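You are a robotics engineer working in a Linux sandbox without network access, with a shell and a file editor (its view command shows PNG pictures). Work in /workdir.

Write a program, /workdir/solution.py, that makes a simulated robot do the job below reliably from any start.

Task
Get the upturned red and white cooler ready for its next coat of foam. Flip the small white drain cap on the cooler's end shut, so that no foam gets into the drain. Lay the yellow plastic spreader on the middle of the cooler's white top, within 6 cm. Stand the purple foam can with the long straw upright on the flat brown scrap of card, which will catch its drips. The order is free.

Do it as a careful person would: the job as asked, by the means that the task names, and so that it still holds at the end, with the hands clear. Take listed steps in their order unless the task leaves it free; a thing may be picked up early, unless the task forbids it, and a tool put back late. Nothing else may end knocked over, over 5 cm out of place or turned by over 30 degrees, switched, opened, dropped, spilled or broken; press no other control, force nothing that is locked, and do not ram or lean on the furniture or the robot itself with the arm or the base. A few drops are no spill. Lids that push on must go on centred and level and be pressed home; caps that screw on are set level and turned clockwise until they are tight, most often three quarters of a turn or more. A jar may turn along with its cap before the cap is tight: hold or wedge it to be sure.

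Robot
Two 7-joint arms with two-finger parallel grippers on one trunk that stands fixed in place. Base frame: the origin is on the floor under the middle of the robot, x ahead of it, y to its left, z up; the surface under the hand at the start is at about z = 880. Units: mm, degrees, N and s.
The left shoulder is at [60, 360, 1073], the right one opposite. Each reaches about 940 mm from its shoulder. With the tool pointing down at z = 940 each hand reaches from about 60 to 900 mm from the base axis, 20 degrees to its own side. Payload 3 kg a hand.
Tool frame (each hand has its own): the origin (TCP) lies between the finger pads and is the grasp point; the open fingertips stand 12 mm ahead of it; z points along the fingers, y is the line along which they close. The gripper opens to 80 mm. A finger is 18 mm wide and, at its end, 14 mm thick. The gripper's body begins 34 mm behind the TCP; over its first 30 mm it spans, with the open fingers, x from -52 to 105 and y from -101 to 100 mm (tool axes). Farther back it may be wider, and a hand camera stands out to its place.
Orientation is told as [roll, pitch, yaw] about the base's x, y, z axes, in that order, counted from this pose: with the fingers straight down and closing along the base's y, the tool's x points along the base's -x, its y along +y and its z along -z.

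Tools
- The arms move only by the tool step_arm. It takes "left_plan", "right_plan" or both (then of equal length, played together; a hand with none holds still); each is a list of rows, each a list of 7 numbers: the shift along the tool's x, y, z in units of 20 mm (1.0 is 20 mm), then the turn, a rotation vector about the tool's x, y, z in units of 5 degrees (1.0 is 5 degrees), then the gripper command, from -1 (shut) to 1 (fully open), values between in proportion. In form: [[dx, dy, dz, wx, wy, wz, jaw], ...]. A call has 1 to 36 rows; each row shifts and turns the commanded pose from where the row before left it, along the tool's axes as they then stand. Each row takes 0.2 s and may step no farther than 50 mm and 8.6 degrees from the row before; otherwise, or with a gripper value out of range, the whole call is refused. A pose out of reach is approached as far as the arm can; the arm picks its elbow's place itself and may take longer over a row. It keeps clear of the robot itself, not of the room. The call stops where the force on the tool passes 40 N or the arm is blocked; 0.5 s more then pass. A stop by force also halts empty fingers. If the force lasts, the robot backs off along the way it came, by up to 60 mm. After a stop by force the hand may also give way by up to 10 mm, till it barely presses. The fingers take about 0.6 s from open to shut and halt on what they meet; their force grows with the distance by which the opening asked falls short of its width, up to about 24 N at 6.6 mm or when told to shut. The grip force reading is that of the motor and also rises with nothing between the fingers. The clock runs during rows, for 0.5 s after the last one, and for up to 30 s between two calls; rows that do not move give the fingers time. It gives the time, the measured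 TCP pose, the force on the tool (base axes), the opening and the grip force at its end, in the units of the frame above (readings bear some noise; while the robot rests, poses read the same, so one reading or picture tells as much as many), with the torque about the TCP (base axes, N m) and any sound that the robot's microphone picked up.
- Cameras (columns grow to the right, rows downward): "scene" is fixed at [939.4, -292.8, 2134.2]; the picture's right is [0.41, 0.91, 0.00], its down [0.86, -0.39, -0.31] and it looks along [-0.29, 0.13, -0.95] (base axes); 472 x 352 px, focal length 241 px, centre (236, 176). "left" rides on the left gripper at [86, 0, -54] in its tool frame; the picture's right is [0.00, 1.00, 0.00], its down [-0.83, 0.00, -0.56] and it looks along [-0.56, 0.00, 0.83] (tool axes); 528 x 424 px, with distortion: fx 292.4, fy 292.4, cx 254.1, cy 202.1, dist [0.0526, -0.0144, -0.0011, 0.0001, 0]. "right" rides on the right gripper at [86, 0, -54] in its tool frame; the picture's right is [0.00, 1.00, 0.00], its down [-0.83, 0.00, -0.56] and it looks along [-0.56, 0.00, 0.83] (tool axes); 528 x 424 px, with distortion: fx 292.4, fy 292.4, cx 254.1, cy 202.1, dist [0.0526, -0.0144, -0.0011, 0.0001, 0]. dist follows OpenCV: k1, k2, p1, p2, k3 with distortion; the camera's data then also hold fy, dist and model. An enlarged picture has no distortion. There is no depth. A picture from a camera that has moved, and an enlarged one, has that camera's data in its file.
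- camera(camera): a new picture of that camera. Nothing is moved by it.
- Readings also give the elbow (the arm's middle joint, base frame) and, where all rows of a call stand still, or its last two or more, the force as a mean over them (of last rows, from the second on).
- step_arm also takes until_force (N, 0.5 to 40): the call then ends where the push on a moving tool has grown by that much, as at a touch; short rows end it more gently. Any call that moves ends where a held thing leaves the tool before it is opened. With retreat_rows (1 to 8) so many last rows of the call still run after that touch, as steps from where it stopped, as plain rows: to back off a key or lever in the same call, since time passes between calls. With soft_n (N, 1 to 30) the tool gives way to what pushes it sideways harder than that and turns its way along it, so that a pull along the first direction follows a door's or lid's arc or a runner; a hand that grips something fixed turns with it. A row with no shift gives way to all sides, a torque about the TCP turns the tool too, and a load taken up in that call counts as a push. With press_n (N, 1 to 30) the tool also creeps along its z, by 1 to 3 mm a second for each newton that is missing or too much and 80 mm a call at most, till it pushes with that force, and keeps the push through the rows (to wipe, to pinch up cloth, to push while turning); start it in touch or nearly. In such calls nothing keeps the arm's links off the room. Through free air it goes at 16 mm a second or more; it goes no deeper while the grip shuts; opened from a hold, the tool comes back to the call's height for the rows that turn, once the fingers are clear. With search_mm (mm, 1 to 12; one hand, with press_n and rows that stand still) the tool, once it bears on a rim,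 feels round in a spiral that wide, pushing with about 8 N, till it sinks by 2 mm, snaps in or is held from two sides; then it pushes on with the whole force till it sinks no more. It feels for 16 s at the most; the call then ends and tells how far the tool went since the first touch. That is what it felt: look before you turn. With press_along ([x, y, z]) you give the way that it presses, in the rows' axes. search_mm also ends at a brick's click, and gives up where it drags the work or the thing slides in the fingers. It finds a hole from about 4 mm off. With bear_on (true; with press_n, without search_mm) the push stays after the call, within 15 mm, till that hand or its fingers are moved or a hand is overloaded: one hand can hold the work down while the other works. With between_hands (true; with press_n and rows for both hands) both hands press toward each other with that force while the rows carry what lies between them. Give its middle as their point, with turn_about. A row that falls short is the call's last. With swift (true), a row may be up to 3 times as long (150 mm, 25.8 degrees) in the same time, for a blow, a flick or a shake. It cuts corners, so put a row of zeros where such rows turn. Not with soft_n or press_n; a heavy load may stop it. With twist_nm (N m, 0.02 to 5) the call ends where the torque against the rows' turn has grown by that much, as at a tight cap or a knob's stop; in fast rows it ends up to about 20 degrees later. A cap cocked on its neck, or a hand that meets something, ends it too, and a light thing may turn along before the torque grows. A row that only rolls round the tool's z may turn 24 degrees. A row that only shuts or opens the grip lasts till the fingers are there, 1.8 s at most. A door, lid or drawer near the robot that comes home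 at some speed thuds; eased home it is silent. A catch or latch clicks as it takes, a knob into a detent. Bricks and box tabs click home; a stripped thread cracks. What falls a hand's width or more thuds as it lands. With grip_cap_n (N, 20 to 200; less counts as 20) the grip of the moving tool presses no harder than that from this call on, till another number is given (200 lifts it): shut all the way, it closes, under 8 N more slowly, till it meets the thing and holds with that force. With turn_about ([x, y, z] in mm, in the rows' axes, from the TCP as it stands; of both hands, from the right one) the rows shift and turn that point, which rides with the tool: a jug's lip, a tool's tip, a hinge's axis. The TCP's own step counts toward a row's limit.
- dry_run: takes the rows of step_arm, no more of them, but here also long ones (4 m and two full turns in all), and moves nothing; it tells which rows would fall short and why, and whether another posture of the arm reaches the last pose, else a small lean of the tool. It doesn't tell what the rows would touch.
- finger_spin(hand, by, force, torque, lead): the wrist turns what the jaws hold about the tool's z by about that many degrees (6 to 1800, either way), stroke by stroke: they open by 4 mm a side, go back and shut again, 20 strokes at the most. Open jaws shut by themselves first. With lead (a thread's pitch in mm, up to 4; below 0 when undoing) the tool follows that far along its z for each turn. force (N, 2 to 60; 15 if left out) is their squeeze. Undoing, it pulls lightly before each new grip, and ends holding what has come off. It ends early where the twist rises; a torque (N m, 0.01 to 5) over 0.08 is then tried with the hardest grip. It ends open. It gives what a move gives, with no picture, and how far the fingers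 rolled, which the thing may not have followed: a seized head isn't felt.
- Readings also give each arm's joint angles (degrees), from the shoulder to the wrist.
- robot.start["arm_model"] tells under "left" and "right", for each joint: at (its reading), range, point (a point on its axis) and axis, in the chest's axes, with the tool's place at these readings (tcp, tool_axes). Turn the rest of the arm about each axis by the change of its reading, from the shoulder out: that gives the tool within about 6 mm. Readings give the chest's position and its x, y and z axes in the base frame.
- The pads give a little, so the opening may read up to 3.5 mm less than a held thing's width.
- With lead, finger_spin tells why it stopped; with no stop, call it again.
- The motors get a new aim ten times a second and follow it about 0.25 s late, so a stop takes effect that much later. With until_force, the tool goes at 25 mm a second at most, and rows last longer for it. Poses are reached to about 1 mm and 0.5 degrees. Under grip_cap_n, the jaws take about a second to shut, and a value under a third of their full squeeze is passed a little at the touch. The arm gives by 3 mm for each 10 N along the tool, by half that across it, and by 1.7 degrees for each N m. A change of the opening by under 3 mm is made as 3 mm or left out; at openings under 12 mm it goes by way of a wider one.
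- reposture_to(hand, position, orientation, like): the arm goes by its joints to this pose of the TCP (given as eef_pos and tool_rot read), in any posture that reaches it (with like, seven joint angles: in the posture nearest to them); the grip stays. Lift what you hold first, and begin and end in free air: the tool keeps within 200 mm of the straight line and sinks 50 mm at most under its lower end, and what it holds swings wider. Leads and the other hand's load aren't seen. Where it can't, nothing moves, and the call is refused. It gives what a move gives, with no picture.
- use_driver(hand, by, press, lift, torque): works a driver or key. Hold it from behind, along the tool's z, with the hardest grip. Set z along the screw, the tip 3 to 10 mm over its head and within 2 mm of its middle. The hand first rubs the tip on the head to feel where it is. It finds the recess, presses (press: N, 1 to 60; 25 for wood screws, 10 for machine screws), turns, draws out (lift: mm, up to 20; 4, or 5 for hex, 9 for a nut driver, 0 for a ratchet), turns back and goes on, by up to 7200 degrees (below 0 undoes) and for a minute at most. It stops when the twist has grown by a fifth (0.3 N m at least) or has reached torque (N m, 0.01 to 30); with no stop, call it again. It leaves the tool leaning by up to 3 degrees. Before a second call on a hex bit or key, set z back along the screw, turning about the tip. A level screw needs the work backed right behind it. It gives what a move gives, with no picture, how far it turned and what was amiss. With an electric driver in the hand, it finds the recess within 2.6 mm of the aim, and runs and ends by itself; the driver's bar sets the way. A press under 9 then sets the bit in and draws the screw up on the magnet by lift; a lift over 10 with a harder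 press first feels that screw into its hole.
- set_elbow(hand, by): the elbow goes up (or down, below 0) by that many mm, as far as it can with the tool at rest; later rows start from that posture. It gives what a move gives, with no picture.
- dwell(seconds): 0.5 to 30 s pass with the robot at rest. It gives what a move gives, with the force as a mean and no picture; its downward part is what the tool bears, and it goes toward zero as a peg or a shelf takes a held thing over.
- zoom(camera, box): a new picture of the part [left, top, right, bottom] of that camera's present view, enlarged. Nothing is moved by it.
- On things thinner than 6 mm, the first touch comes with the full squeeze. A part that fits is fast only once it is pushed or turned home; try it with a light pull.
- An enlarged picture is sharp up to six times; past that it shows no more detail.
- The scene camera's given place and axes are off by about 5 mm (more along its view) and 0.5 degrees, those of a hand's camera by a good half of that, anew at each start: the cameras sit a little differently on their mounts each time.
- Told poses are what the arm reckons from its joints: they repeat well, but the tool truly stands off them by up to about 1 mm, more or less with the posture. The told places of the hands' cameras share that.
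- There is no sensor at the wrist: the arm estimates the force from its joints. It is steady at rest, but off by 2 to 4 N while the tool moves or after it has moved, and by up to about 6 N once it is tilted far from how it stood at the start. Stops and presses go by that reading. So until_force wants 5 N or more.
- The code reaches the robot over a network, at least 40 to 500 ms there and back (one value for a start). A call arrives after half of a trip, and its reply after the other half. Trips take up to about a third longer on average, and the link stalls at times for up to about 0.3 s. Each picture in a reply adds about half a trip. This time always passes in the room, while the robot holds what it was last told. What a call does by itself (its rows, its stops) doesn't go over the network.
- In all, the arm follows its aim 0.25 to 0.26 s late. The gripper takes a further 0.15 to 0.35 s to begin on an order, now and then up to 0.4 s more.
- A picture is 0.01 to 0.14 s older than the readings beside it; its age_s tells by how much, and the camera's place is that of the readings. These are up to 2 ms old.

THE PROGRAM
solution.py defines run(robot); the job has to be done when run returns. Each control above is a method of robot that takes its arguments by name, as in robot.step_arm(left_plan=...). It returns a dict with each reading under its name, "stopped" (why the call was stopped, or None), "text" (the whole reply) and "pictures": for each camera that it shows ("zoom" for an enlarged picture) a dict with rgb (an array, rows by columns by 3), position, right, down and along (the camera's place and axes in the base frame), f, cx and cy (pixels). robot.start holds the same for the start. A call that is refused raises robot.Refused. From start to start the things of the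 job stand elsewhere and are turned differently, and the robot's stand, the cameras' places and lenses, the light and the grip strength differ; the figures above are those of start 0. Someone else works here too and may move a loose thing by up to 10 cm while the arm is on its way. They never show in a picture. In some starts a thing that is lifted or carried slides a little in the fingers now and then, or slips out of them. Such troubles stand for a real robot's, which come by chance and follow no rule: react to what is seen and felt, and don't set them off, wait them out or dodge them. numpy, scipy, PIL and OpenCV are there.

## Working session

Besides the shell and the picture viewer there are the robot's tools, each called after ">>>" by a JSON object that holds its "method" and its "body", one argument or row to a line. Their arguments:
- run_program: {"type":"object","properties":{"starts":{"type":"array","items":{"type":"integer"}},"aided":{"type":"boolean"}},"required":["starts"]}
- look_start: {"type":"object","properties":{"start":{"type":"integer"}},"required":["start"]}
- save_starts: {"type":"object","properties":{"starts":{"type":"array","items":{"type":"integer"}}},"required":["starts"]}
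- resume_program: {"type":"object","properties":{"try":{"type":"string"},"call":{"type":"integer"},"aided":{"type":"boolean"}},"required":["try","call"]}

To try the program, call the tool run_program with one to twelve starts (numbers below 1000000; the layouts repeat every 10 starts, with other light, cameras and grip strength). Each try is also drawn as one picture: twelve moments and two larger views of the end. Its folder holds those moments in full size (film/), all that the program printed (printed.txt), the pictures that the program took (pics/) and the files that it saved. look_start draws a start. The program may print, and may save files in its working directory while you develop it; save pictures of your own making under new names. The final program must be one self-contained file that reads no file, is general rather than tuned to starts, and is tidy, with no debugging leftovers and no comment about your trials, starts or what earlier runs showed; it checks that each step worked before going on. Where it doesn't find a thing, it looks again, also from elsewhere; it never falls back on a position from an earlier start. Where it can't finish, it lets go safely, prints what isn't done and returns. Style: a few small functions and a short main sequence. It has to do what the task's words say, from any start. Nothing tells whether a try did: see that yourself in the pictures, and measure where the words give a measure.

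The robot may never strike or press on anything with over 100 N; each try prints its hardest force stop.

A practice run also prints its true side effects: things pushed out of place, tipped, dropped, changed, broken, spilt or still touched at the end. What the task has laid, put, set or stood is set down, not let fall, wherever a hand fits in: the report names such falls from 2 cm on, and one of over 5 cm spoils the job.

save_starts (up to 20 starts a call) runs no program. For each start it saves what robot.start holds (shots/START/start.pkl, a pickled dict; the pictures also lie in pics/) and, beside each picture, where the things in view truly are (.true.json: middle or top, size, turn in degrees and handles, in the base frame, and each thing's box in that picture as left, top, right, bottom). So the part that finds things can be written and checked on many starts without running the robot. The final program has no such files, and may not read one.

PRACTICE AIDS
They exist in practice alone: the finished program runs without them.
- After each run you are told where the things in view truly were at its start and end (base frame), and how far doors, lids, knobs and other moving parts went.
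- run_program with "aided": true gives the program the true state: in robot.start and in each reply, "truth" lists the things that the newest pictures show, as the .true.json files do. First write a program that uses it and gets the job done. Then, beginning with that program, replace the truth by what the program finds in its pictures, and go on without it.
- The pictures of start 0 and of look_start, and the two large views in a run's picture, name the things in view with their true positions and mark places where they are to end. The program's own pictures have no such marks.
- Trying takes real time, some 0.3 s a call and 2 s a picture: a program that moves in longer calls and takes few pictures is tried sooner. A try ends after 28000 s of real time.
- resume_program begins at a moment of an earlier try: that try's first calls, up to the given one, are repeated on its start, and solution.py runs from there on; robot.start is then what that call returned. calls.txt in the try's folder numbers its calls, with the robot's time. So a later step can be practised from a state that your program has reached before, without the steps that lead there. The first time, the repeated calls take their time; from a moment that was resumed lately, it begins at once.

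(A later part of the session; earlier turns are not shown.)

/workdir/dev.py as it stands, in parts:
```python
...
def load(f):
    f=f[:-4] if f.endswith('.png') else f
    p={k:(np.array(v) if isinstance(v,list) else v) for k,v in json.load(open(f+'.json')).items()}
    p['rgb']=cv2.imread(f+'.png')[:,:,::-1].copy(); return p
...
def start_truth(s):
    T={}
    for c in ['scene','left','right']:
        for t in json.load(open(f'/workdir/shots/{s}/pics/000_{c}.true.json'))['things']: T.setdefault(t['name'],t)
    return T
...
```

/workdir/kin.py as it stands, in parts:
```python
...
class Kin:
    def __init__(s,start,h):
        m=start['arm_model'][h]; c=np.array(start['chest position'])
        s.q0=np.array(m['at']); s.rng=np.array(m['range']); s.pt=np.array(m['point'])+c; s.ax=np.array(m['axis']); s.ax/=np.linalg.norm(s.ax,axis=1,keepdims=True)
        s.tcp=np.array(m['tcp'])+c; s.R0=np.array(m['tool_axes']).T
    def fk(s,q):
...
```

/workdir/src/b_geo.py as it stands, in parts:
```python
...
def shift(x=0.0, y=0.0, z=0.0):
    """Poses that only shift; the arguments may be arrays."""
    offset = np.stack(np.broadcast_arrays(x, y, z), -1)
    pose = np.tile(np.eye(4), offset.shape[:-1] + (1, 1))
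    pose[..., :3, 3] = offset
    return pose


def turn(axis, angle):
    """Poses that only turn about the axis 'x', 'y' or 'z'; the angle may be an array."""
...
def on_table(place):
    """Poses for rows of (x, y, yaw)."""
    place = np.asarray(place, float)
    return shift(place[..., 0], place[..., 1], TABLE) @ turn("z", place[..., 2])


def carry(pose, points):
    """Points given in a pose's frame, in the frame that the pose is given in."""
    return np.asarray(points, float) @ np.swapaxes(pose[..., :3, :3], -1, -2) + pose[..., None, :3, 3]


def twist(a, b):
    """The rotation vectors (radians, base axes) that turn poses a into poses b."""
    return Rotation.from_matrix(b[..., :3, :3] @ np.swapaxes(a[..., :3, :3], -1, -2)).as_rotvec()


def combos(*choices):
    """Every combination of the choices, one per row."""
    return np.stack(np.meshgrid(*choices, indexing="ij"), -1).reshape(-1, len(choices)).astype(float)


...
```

View /workdir/view/a.png

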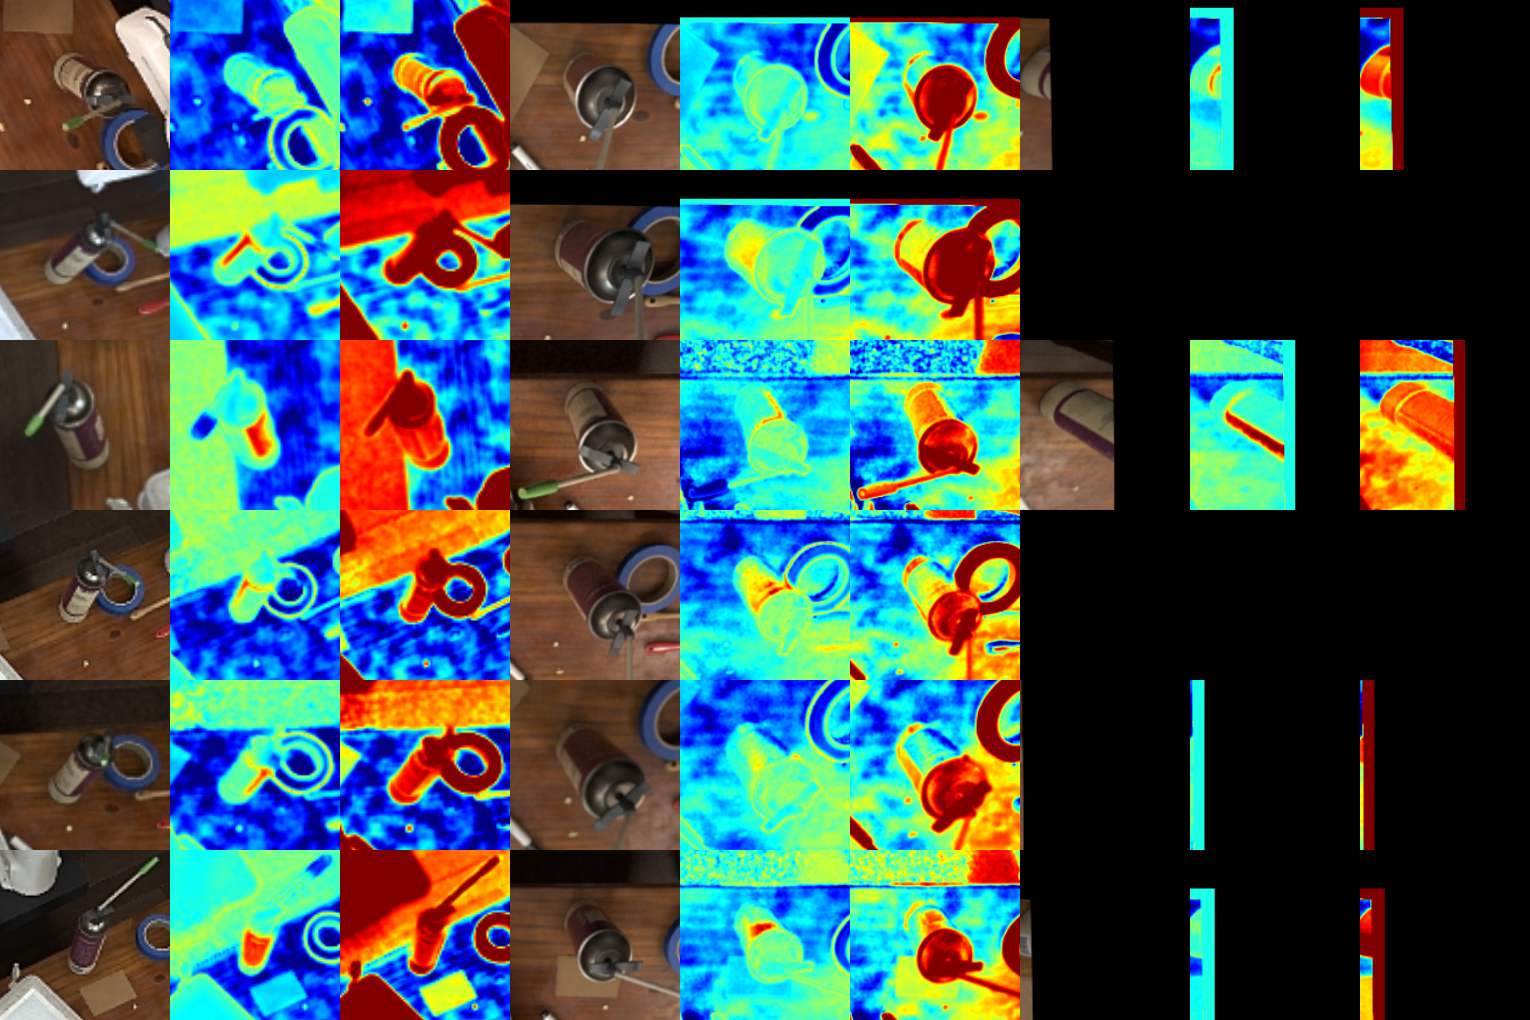

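```bash
cd /workdir
cat > src/f_room.py <<'E'
# ---------------------------------------------------------------- room to move

def block_gap(points, half_x, half_y, height, radius):
    """Distance from points to an upright block with rounded corners that stands on the origin."""
    x, y = np.abs(points[..., 0]) - half_x + radius, np.abs(points[..., 1]) - half_y + radius
    side = np.hypot(np.maximum(x, 0), np.maximum(y, 0)) + np.minimum(np.maximum(x, y), 0) - radius
    over = points[..., 2] - height
    return np.hypot(np.maximum(side, 0), np.maximum(over, 0)) + np.minimum(np.maximum(side, over), 0)


def ball_gap(balls, others):
    """Least distance between two sets of balls (x, y, z, radius), for each row of the first."""
    a, b = balls[..., :3], others[..., :3]
    square = (a * a).sum(-1)[..., None] + (b * b).sum(-1)[..., None, :] - 2 * a @ np.swapaxes(b, -1, -2)
    return (np.sqrt(np.maximum(square, 0)) - balls[..., 3:] - others[..., None, :, 3]).min((-1, -2))


def placed(pose, balls):
    """Balls given in a pose's frame, in the frame that the pose is given in."""
    centres = carry(pose, balls[:, :3])
    return np.concatenate([centres, np.broadcast_to(balls[:, 3:], centres.shape[:-1] + (1,))], -1)


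CAN_BODY = np.array([(0, 0, z, CAN_RADIUS) for z in np.linspace(33, 185, 7)])
CAN_HEAD = np.r_[[(-28, 0, 225, 11), (0, 0, 230, 16), (18, 0, 235, 11)], np.c_[STRAW, np.full(9, 9)]]
SPOUT_BALLS = np.array([(0, -14, 0, 14), (-2, -28, 0, 7)], float)
CAP_BALLS = np.array([(-10, 12, 0, 13), (-19, 23, 0, 8)], float)
MAST = np.array([(-167, 0, z, 70) for z in range(800, 1900, 70)], float)


class Room:
    """What is known of the things' places, as (x, y, yaw); None for what hasn't been found."""

    def __init__(self):
        self.cooler = self.can = self.card = None
        self.cap_shut = False

    def drain(self):
        return on_table(self.cooler) @ DRAIN

    def cooler_gap(self, balls):
        local = carry(np.linalg.inv(on_table(self.cooler)), balls[..., :3])
        return np.min([(block_gap(local, *block) - balls[..., 3]).min(-1) for block in COOLER_BLOCKS], 0)

    def fixtures(self, drain=True, can=np.r_[CAN_BODY, CAN_HEAD]):
        """Balls round the mast, the drain and the given parts of the can."""
        balls = [MAST]
        if drain:
            balls.append(placed(self.drain(), SPOUT_BALLS if self.cap_shut else np.r_[SPOUT_BALLS, CAP_BALLS]))
        if self.can is not None and len(can):
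            balls.append(placed(on_table(self.can), can))
        return np.concatenate(balls)


def aisle_gap(balls, x, low_y, high_y):
    """Room to the unsurveyed table beyond x and outside an aisle of y, where tall things may stand."""
    inside = np.minimum(balls[..., 1] - low_y, high_y - balls[..., 1])
    gap = np.maximum(np.maximum(x - balls[..., 0], inside), balls[..., 2] - TABLE - 300)
    return (gap - balls[..., 3]).min(-1)


E
cat > src/g_arm.py <<'E'
# ---------------------------------------------------------------- the arms

DOWN = turn("y", 180)                                  # the tool pointing down, camera toward the robot
CAMERA = shift(86, 0, -54) @ turn("y", -34.3)          # a hand's camera in the tool frame; it looks along z
HAND = np.array([(0, y, z, 20) for y in range(-81, 82, 27) for z in (-56, -82)]
                + [(x, y, z, 8) for x in (-12, 12) for y in (-93, 93) for z in (-44, -95)]
                + [(-34, 0, -52, 18), (-34, 0, -70, 18), (-46, 0, -40, 6), (88, 0, -58, 22), (55, 0, -80, 18),
                   (0, 70, -122, 28), (0, 0, -135, 48), (0, 0, -190, 50), (0, 0, -245, 54)], float)


def finger_balls(width):
    return np.array([(0, side * (width / 2 + y), z, r) for side in (-1, 1)
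                     for y, z, r in ((7, 3, 9), (10, -12, 11), (15, -28, 12))])


def between(start, goal, step, degrees):
    """Poses along the straight ways from start to goal, the last being the goal."""
    spin, way = twist(start, goal), goal[..., :3, 3] - start[..., :3, 3]
    count = np.maximum(np.linalg.norm(way, axis=-1) / step, np.degrees(np.linalg.norm(spin, axis=-1)) / degrees)
    count = max(1, int(np.ceil(np.max(count))))
    for part in np.arange(1, count + 1) / count:
        pose = start.copy()
        pose[..., :3, :3] = Rotation.from_rotvec(spin * part).as_matrix() @ start[..., :3, :3]
        pose[..., :3, 3] += way * part
        yield pose


class ArmModel:
    """Kinematics of one arm, for many rows of joint angles at once."""

    def __init__(self, start, side):
        model, chest = start["arm_model"][side], np.eye(4)
        chest[:3, :3], chest[:3, 3] = np.transpose(start["chest axes"]), start["chest position"]
        self.at, (self.low, self.high) = np.array(model["at"]), np.transpose(model["range"])
        self.points, self.axes = carry(chest, model["point"]), np.array(model["axis"]) @ chest[:3, :3].T
        self.axes /= np.linalg.norm(self.axes, axis=1, keepdims=True)
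        self.tool = chest @ shift(*model["tcp"])
        self.tool[:3, :3] = chest[:3, :3] @ Rotation.from_matrix(np.transpose(model["tool_axes"])).as_matrix()
        self.shoulder = self.points[0]
        self.column = np.array([(*self.shoulder - (0, 0, z), 90) for z in (0, 100, 200, 300)])

    def frames(self, joints):
        """The tool's pose, and a point and the axis of each joint."""
        pose, points, axes = shift(np.zeros(len(joints))), [], []
        for point, axis, angle in zip(self.points, self.axes, np.radians(joints - self.at).T):
            points.append(pose[:, :3, :3] @ point + pose[:, :3, 3])
            axes.append(pose[:, :3, :3] @ axis)
            cross, angle = np.cross(np.eye(3), axis), angle[:, None, None]
            pose[:, :3, :3] = pose[:, :3, :3] @ (np.eye(3) + np.sin(angle) * cross + (1 - np.cos(angle)) * cross @ cross)
            pose[:, :3, 3] = points[-1] - pose[:, :3, :3] @ point
        return pose @ self.tool, np.stack(points, 1), np.stack(axes, 1)

    def solve(self, goal, joints, rounds):
        """Joint angles that reach the goals with the least motion, and by how many mm they miss."""
        for _ in range(rounds):
            tool, points, axes = self.frames(joints)
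            error = np.c_[(goal[:, :3, 3] - tool[:, :3, 3]) / 300, twist(tool, goal)]
            size = np.linalg.norm(error, axis=1, keepdims=True)
            effect = np.concatenate([np.cross(axes, tool[:, None, :3, 3] - points) / 300, axes], 2)
            pull = np.linalg.solve(np.swapaxes(effect, 1, 2) @ effect + 1e-3 * np.eye(6),
                                   (error / np.maximum(1, 2 * size))[..., None])
            joints = np.clip(joints + np.degrees(effect @ pull)[..., 0], self.low, self.high)
        return joints, 300 * size[:, 0]

    def slack(self, joints):
        """Degrees left to the nearest joint limit or to the stretched arm."""
        return np.minimum(np.minimum(joints - self.low, self.high - joints).min(1), joints[:, 3] - 33)

    def balls(self, joints, width):
        """Balls round the upper arm (4), the forearm (8), the hand, and last the fingers (6)."""
        tool, points, axes = self.frames(joints)
        shoulder, elbow, wrist = points[:, 1], points[:, 3], points[:, 4]
        back, bulge = axes[:, 4] * np.sign(self.axes[4] @ (self.points[3] - self.points[4])), -axes[:, 5]
        links = [(shoulder + 60 * axes[:, 1], 70), (shoulder - 60 * axes[:, 1], 70),
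                 (0.6 * shoulder + 0.4 * points[:, 2], 65), (0.25 * shoulder + 0.75 * points[:, 2], 65),
                 (elbow + 60 * axes[:, 3], 62), (elbow - 60 * axes[:, 3], 62), (wrist + 320 * back, 62),
                 (wrist + 230 * back, 60), (wrist + 150 * back + 75 * bulge, 40),
                 (wrist + 75 * back + 85 * bulge, 42), (wrist + 75 * bulge, 56), (wrist, 56)]
        links = np.stack([np.c_[centre, np.full(len(centre), radius)] for centre, radius in links], 1)
        return np.concatenate([links, placed(tool, np.r_[HAND, finger_balls(width)])], 1)


E
cat > t12.py <<'E'
import sys,time
for f in ('a_head','b_geo','c_shapes','d_view','e_find','f_room','g_arm'): exec(open(f'src/{f}.py').read())
from dev import *
np.set_printoptions(suppress=True,precision=0,linewidth=200)
def follow(m,q,room,start,goal,gap,width=80):
    q=q.copy();room=room.copy();live=np.flatnonzero(room>0)
    if not len(live): return q,room
    for pose in between(start[live],goal[live],35,9):
        ok=room[live]>0; i=live[ok]
        if not len(i): break
        n,miss=m.solve(pose[ok],q[i],3); b=m.balls(n,width)
        r=np.minimum(2*(m.slack(n)-3),gap(b,pose[ok]))
        r=np.minimum(r,ball_gap(b[:,10:],np.concatenate([np.broadcast_to(m.column,(len(b),4,4)),b[:,:3]],1))-10)
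        r[(miss>3)|(np.abs(n-q[i]).max(1)>30)]=-1
        room[i]=np.minimum(room[i],r); q[i]=n
    return q,room
rng=np.random.default_rng(0)
def canplan(d,room,verbose=True):
    out={}
    for side in('left','right'):
        m=ArmModel(d,side)
        A=combos(np.arange(-120,121,15),(75,135),range(12))
        def level(xy,az): return shift(xy[...,0],xy[...,1],TABLE+150)@turn('z',az)@turn('y',90)@turn('z',180)@shift(z=-5)
        g=level(room.can[:2],A[:,0]); pre=g@shift(z=-A[:,1]); entry=shift(z=260)@pre@turn('y',-30)
        q,miss=m.solve(entry,rng.uniform(m.low,m.high,(len(A),7))*[.5,.5,.5,1,.7,1,.5],40)
        r=np.where((miss<1)&(q[:,3]<148)&(m.frames(q)[1][:,3,2]>1100),40.,-1)
        lo,hi=min(room.can[1],room.card[1])-600,max(room.can[1],room.card[1])+330; x=min(room.can[0],room.card[0])-40
        def gap(fix,load=None):
            def f(b,pose):
                r=np.minimum(np.minimum(room.cooler_gap(b),ball_gap(b,fix)),(b[:,4:,2]-b[:,4:,3]).min(1)-TABLE-60)-5
                r=np.minimum(r,aisle_gap(b,x,lo,hi)+10)
                return r
            return f
        q0=q
        q,r=follow(m,q,r,entry,pre,gap(room.fixtures())); q,r=follow(m,q,r,pre,g,gap(room.fixtures(can=CAN_HEAD)))
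        n1=(r>0).sum()
        B=combos(np.flatnonzero(r>0),np.arange(-100,101,20)); i=B[:,0].astype(int)
        if not len(i): out[side]=(0,0,-1);continue
        q,r,g,A,q0=q[i],r[i],g[i],A[i],q0[i]
        p=shift(z=3)@level(room.card[:2],A[:,0]+B[:,1]); up=shift(z=30); free=gap(room.fixtures(can=[]))
        q,r=follow(m,q,r,g,up@g,free);q,r=follow(m,q,r,up@g,up@p,free);q,r=follow(m,q,r,up@p,p,free)
        back=p@shift(z=-A[:,1]);q,r=follow(m,q,r,p,back,free);q,r=follow(m,q,r,back,shift(z=260)@back@turn('y',-30),free)
        k=np.argmax(r); out[side]=(n1,(r>0).sum(),r[k].round(),A[k,:2],B[k,1],q0[k])
    return out
if __name__=='__main__':
  for s in range(10):
    d=pickle.load(open(f'shots/{s}/start.pkl','rb')); tr=start_truth(s); t0=time.time()
    room=Room(); room.cap_shut=True; room.cooler=np.r_[np.array(tr['steel-belted cooler']['centre'][:2])+(1,-3),16]
    N=tr['expanding foam can']; room.can=np.r_[N['centre'][:2],N['yaw']+180]; D=tr['scrap card']; room.card=np.r_[D['centre'][:2],D['yaw']]
    o=canplan(d,room)
    print(s,room.can,room.card,'can gap at card',room.cooler_gap(placed(on_table(room.card),CAN_BODY)).round(),round(time.time()-t0,1))
    for k,v in o.items(): print('    ',k,*v)
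E
time python3 t12.py
```

```text
0 [629. 290. 188.] [530. 237. -81.] can gap at card 102.0 0.9
     left 23 74 16.0 [-45. 135.] -20.0 [-80. -47.  38. 131.  86.  95.  85.]
     right 8 21 9.0 [ 30. 135.] -40.0 [  67.    8.  -16.   97.  -47.   25. -122.]
1 [415. 300.  89.] [516. 319.  89.] can gap at card 127.0 1.3
     left 26 21 7.0 [ 45. 135.] 0.0 [ 60. -44.   6. 138. -53. 104. -76.]
     right 30 71 21.0 [ 15. 135.] -20.0 [ 10.  25.  89.  96. -85.  85. -87.]
2 [576. 295. 340.] [609. 161. -81.] can gap at card 66.0 2.2
     left 89 223 21.0 [45. 75.] -40.0 [ 79. -32. -32. 126. -76.  93. -80.]
     right 21 45 14.0 [ 30. 135.] -40.0 [  98.    4.  -42.  102.  -51.   27. -116.]
3 [451. 404. 253.] [491. 221. -67.] can gap at card 10.0 1.1
     left 39 9 5.0 [ 60. 135.] -20.0 [  4. -50.  27. 140. -40.  81. -92.]
     right 15 48 18.0 [ 15. 135.] -20.0 [  90.   27.  -14.   67.  -52.   65. -102.]
4 [523. 316. 146.] [544. 155. 172.] can gap at card 40.0 1.3
     left 51 95 15.0 [60. 75.] -60.0 [  8. -27.  24. 125. -50.  83. -82.]
     right 16 35 20.0 [ 30. 135.] -60.0 [   5.    5.   61.  102.  -63.   38. -107.]
5 [384. 352. 337.] [383. 233. 150.] can gap at card 67.0 1.3
     left 28 68 5.0 [-120.   75.] -20.0 [ 35. -11. -59. 101.  34. 130.  53.]
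     right 30 80 21.0 [ 45. 135.] -60.0 [  53.   -6.   17.  113.  -53.   26. -115.]
6 [388. 377.  67.] [384. 217. 110.] can gap at card 43.0 0.9
     left 6 18 11.0 [-60. 135.] -40.0 [-134.  -55.   37.  126.   64.  157.   40.]
     right 14 52 14.0 [15. 75.] -40.0 [ 66.  25.  21.  70. -68.  72. -97.]
7 [447. 487. 354.] [413. 277.  -1.] can gap at card 64.0 1.3
     left 41 99 15.0 [-60.  75.] -60.0 [-50. -21.  -5. 120.  53. 106.  69.]
     right 6 19 14.0 [ 45. 135.] -40.0 [  55.   23.   20.   77.  -57.   35. -121.]
8 [456. 194.   6.] [ 538.  295. -175.] can gap at card 161.0 1.9
     left 85 146 21.0 [-75.  75.] -60.0 [-52. -45.  23. 135.  74. 106.  77.]
     right 28 48 7.0 [-30.  75.] 40.0 [ 90.  34. -22.  54. -48. 103. -87.]
9 [492. 463. 325.] [434. 318. -40.] can gap at card 83.0 1.3
     left 35 93 5.0 [-120.   75.] -20.0 [ -7.  38. -55.  50.  66. 160.  39.]
     right 6 15 21.0 [45. 75.] -40.0 [  44.   38.   36.   59.  -63.   40. -130.]
real	0m14.484s
user	0m13.990s
sys	0m0.396s
```

```bash
cd /workdir; ls; wc -l src/*.py
```

```text
base.py
dev.py
exp1.py
exp2.py
exp3.py
exp4.py
grid.py
kin.py
mont.py
pics
runs
shots
solution.py
src
start0
summ.py
t1.py
t10.py
t11.py
t12.py
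t2.py
t3.py
t4.py
t5.py
t6.py
t7.py
t8.py
t9.py
view
   15 src/a_head.py
   58 src/b_geo.py
   34 src/c_shapes.py
   68 src/d_view.py
   87 src/e_find.py
   61 src/f_room.py
   82 src/g_arm.py
  405 total
```

```bash
cd /workdir; cat src/a_head.py src/b_geo.py src/c_shapes.py src/d_view.py src/e_find.py
```

```text
"""Shut the cooler's drain cap, lay the spreader on the cooler, stand the foam can on the card.

Things are found by fitting their outlines to the pictures. Moves are chosen by following many
possible hand paths with a model of the arm and taking the one with the most room.
Lengths are in mm, angles in degrees, poses are 4 x 4 matrices in the base frame.
"""
import warnings

import cv2
import numpy as np
from scipy.spatial.transform import Rotation

TABLE = 880.0


# ---------------------------------------------------------------- geometry

def shift(x=0.0, y=0.0, z=0.0):
    """Poses that only shift; the arguments may be arrays."""
    offset = np.stack(np.broadcast_arrays(x, y, z), -1)
    pose = np.tile(np.eye(4), offset.shape[:-1] + (1, 1))
    pose[..., :3, 3] = offset
    return pose


def turn(axis, angle):
    """Poses that only turn about the axis 'x', 'y' or 'z'; the angle may be an array."""
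    angle = np.radians(angle)
    i, j = {"x": (1, 2), "y": (2, 0), "z": (0, 1)}[axis]
    pose = shift(np.zeros(np.shape(angle)))
    pose[..., i, i] = pose[..., j, j] = np.cos(angle)
    pose[..., j, i], pose[..., i, j] = np.sin(angle), -np.sin(angle)
    return pose


def on_table(place):
    """Poses for rows of (x, y, yaw)."""
    place = np.asarray(place, float)
    return shift(place[..., 0], place[..., 1], TABLE) @ turn("z", place[..., 2])


def carry(pose, points):
    """Points given in a pose's frame, in the frame that the pose is given in."""
    return np.asarray(points, float) @ np.swapaxes(pose[..., :3, :3], -1, -2) + pose[..., None, :3, 3]


def twist(a, b):
    """The rotation vectors (radians, base axes) that turn poses a into poses b."""
    return Rotation.from_matrix(b[..., :3, :3] @ np.swapaxes(a[..., :3, :3], -1, -2)).as_rotvec()


def combos(*choices):
    """Every combination of the choices, one per row."""
    return np.stack(np.meshgrid(*choices, indexing="ij"), -1).reshape(-1, len(choices)).astype(float)


def rounded(half_x, half_y, radius):
    """The corners of a rounded rectangle, counter-clockwise."""
    angle = np.radians(np.linspace(0, 90, 7) + np.arange(0, 360, 90)[:, None])
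    centres = np.array([(1, 1), (-1, 1), (-1, -1), (1, -1)]) * (half_x - radius, half_y - radius)
    return (centres[:, None] + radius * np.stack([np.cos(angle), np.sin(angle)], -1)).reshape(-1, 2)


def outline(corners, z, count):
    """Evenly spread points on a flat counter-clockwise polygon, and the outward normals there."""
    ring = np.array([*corners, corners[0]], float)
    run = np.r_[0, np.cumsum(np.linalg.norm(np.diff(ring, axis=0), axis=1))]
    at = (np.arange(count) + 0.5) * run[-1] / count
    here, ahead = (np.array([np.interp(s, run, c) for c in ring.T]) for s in (at, at + 0.01))
    dx, dy = (ahead - here) / np.linalg.norm(ahead - here, axis=0)
    return np.c_[here.T, np.full(count, z)], np.c_[dy, -dx, np.zeros(count)]


# ---------------------------------------------------------------- the things, in their own frames

# Cooler: x points away from the robot, y along the cooler toward its drain end, z up from the table.
COOLER_HEIGHT = 314.0
COOLER_TOP = outline(rounded(153, 263, 20), 311, 48)
COOLER_RIM = outline(rounded(170, 287, 28), 220, 48)
COOLER_FOOT = outline(rounded(168, 285, 28), 48, 48)
COOLER_BLOCKS = np.array([(166, 280, 314, 20), (173, 289, 232, 24),      # half sizes, height, corner radius
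                          (85, 316, 135, 5), (181, 210, 50, 5)], float)
# Drain: origin on the cap's hinge, x into the wall, z along the hinge; the shut cap points along -y.
DRAIN = shift(-183, 257.5, 250) @ turn("y", 14)
SPOUT = shift(0, -14) @ turn("y", -90)                                   # z out of the spout
SPREADER_SIDE = np.array([(-76.5, 9), (-72, 13.5), (-60, 17.5), (-30, 15), (2, 12), (14, 15.5), (22, 29),
                          (31, 34), (76.5, 38.5)])
SPREADER = outline(np.r_[SPREADER_SIDE * (1, -1), SPREADER_SIDE[::-1]], 3, 56)
CARD = outline([(60, -40), (60, 40), (-60, 40), (-60, -40)], 2.5, 40)
CAN_RADIUS = 33.0
STRAW = np.linspace((0, 0, 250), (104, 0, 352), 9)                       # its last points are the green tip


def circle(radius, z, count=24):
    return outline(rounded(radius, radius, radius), z, count)


def finger_edges():
    """Edges of the open fingers that the hand's camera sees, in the tool frame."""
    edges = [((7, 41, 11.4), (7, 53, 11.4), (0, 0, 1)), ((7, 54.6, 10.4), (7, 55.2, -2.6), (0, 1, 0)),
             ((7, 49.8, 10.4), (7, 50.2, -2.6), (0, 1, 0)), ((7, 42, -3.7), (7, 49, -3.7), (0, 0, -1)),
             ((-11, 41.5, -3.6), (-11, 48, -3.6), (-1, 0, 0))]
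    points = np.concatenate([np.linspace(a, b, 6) for a, b, _ in edges])
    normals = np.repeat([normal for *_, normal in edges], 6, 0)
    return np.r_[points, points * (1, -1, 1)], np.r_[normals, normals * (1, -1, 1)]


# ---------------------------------------------------------------- pictures

class View:
    """A picture without distortion, as logarithmic colour ratios; hidden pixels are NaN."""

    def __init__(self, picture, mount_error=0.0):
        lens = np.array([[picture["f"], 0, picture["cx"] - 0.5],
                         [0, picture.get("fy", picture["f"]), picture["cy"] - 0.5], [0, 0, 1]])
        rgb = cv2.GaussianBlur(np.asarray(picture["rgb"], np.float32), (0, 0), 0.7)
        if "dist" in picture:
            rgb = cv2.undistort(rgb, lens, np.asarray(picture["dist"], float))
        self.eye = np.asarray(picture["position"], float) + mount_error
        self.focal = picture["f"]
        axes = np.array([picture["right"], picture["down"], picture["along"]], float)
        self.matrix = lens @ np.c_[axes, -axes @ self.eye]
        red, green, blue = np.moveaxis(np.log(rgb + 6), -1, 0)
        self.tones = {"red": red - green, "yellow": green - blue, "light": green,
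                      "green": 2 * green - red - blue, "grey": np.minimum(blue - red, -0.2),
                      "purple": np.minimum(red - green, 0.3 + blue - green)}
        self.hidden = np.zeros(green.shape, np.uint8)

    def pixels(self, poses, points):
        """Columns, rows and depths of the points for each of the poses."""
        points = np.c_[points, np.ones(len(points))].T.astype(np.float32)
        u, v, depth = np.moveaxis((self.matrix @ poses).astype(np.float32) @ points, -2, 0)
        scale = np.maximum(depth, 1e-3)
        return u / scale, v / scale, depth

    def hide(self, points):
        """Rule out the convex hull of some points, as far as they lie before the camera."""
        u, v, depth = self.pixels(np.eye(4), points)
        corners = np.c_[u, v][depth > 5]
        if len(corners) > 2:
            cv2.fillConvexPoly(self.hidden, cv2.convexHull(corners.astype(np.int32)), 1)

    def sample(self, tone, poses, points):
        u, v, depth = self.pixels(poses, points)
        image = np.where(self.hidden, np.float32("nan"), self.tones[tone])
        u = np.where(depth > 5, np.clip(u, -9, 9999), -9).astype(np.float32)
        return cv2.remap(image, u, np.clip(v, -9, 9999), cv2.INTER_LINEAR, borderValue=float("nan"))

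    def edge(self, tone, poses, shape, reach, full):
        """How much higher a tone is inside an outline than outside, from -1 to 1; 0 where unseen."""
        points, normals = shape
        step = self.sample(tone, poses, points - reach * normals) - self.sample(tone, poses, points + reach * normals)
        return np.nan_to_num(np.clip(step / full, -1, 1))

    def border(self, poses, shape, reach):
        """How much the colours differ across an outline, from 0 to 1."""
        return np.mean([np.abs(self.edge(tone, poses, shape, reach, full))
                        for tone, full in (("red", 0.3), ("yellow", 0.3), ("light", 0.6))], 0)

    def share(self, tone, poses, points, low, high):
        """The share of the points at which a tone has risen from low to high."""
        return np.nan_to_num(np.clip((self.sample(tone, poses, points) - low) / (high - low), 0, 1)).mean(-1)


def search(score, centre, span, step, rounds=9):
    """The best parameters within centre +- span, and their score(parameters, scale): coarse to fine."""
    tries = combos(*(c + np.arange(-(s // d), s // d + 1) * d for c, s, d in zip(centre, span, step)))
    around = combos(*[(-1, 0, 1)] * len(step)) * step
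    for scale in 0.7 ** np.arange(rounds):
        scores = np.concatenate([score(part, scale) for part in np.array_split(tries, 1 + len(tries) // 20000)])
        best = tries[np.argsort(-scores)[:max(3, int(40 * scale ** 2))]]
        tries = np.unique((best[:, None] + around * scale / 2).reshape(-1, len(step)), axis=0)
    return best[0], scores.max()


# ---------------------------------------------------------------- finding things

def find_mount_error(views, tools):
    """How far a hand's camera sits off its told place (tool axes), from where it sees the fingers."""
    edges = finger_edges()

    def score(error, scale):
        return np.mean([np.abs(view.edge("light", tool @ shift(*-error.T), edges, max(0.5, 1.5 * scale), 0.8)).mean(1)
                        for view, tool in zip(views, tools)], 0)
    error, fit = search(score, (0, 0, 0), (8, 8, 8), (1, 1, 1))
    return error if fit > 0.45 else np.zeros(3)


def find_cooler(views, near=None):
    """The cooler's (x, y, yaw) by its white top and red wall, and how well that fits."""
    coarse = 40 if near is None else 8

    def score(place, scale):
        poses, reach = on_table(place), max(3, coarse * scale)
        fit = np.mean([view.edge(tone, poses, shape, reach, 0.5).mean(1) for view in views for tone, shape in
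                       (("grey", COOLER_TOP), ("grey", COOLER_RIM), ("red", COOLER_FOOT))], 0)
        return fit if near is None else fit - 1e-4 * np.abs((place - near) * (1, 1, 5)).sum(1)
    if near is None:
        return search(score, (750, -50, 0), (400, 440, 80), (40, 40, 8), rounds=12)
    return search(score, near, (24, 24, 3), (8, 8, 1.5))


def find_spreader(views, centre, span, height=0.0):
    """The (x, y, yaw) of the spreader lying at a height over the table, and how well it fits."""
    body = np.array([(-60, 8, 6), (-40, 0, 6), (-15, 0, 6), (10, 0, 4), (40, 22, 2), (40, -22, 2), (65, 25, 2),
                     (65, -25, 2)])

    def score(place, scale):
        poses = shift(z=height) @ on_table(place)
        return np.max([view.edge("green", poses, SPREADER, max(1.5, 10 * scale), 0.4).mean(1)
                       * view.share("green", poses, body, 0.1, 0.4) * view.share("red", poses, body, -0.1, 0.0)
                       for view in views], 0)
    return search(score, (*centre[:2], 0), (*span, 180), (14, 14, 15), rounds=11)


def find_card(views, centre, span):
    """The card's (x, y, yaw): a plain rectangle that is less red than the wood round it."""
    body = np.c_[combos((-48, -16, 16, 48), (-28, 0, 28)), np.full(12, 2.5)]

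    def score(place, scale):
        poses = on_table(place)
        fits = np.array([view.edge("green", poses, CARD, max(2.5, 8 * scale), 0.1).mean(1)
                         * view.share("red", poses, body, 0.0, 0.15) ** 0.5 for view in views])
        return (fits.max(0) + fits.mean(0)) / 2
    return search(score, (*centre[:2], 0), (*span, 90), (10, 10, 12), rounds=10)


def find_can(views, centre, span):
    """The standing can's (x, y) by its purple body and its outline, and how well that fits."""
    angle = np.radians(np.linspace(-70, 70, 8))
    arc = CAN_RADIUS * np.c_[np.cos(angle), np.sin(angle), 0 * angle]
    up = np.tile((0, 0, 1.0), (len(arc), 1))
    body = np.concatenate([arc + up * z for z in (70, 120, 175)])
    flanks = np.c_[np.zeros(16), combos((-1, 1), np.linspace(15, 180, 8))]

    def fit(view, place, reach):
        toward = view.eye[:2] - place
        poses = on_table(np.c_[place, np.degrees(np.arctan2(toward[:, 1], toward[:, 0]))])
        sine = CAN_RADIUS / max(60, np.linalg.norm(view.eye[:2] - centre[:2]))
        sides = flanks * (0, CAN_RADIUS / np.sqrt(1 - sine ** 2), 1), flanks * (0, 1, 0)
        ends = np.r_[arc + up * 45, arc + up * 186], np.r_[-up, up]
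        return (view.share("purple", poses, body, 0.25, 0.45) + view.border(poses, sides, reach).mean(1)
                + view.edge("purple", poses, ends, 2 * reach, 0.3).mean(1)
                + 0.3 * view.border(poses, (arc, -up), 2 * reach).mean(1)) / 3.3

    def score(place, scale):
        fits = np.array([fit(view, place, max(1.2, 8 * scale)) for view in views])
        return (fits.max(0) + fits.mean(0)) / 2
    return search(score, centre[:2], span, (10, 10), rounds=11)


def find_straw(views, can):
    """The yaw toward which the can's straw leans, by its green tip, and how well that fits."""
    yaws = np.arange(-180.0, 180.0)
    poses = shift(*can[:2], TABLE) @ turn("z", yaws)
    tip = np.linspace(STRAW[-3], STRAW[-1], 5)[1:]
    fits = np.sum([view.share("green", poses, tip, 0.3, 0.6) * (1 - view.share("red", poses, tip, -0.1, 0.1))
                   for view in views], 0)
    fits = np.mean([np.roll(fits, k) for k in range(-2, 3)], 0)
    return yaws[fits.argmax()], fits.max()
```

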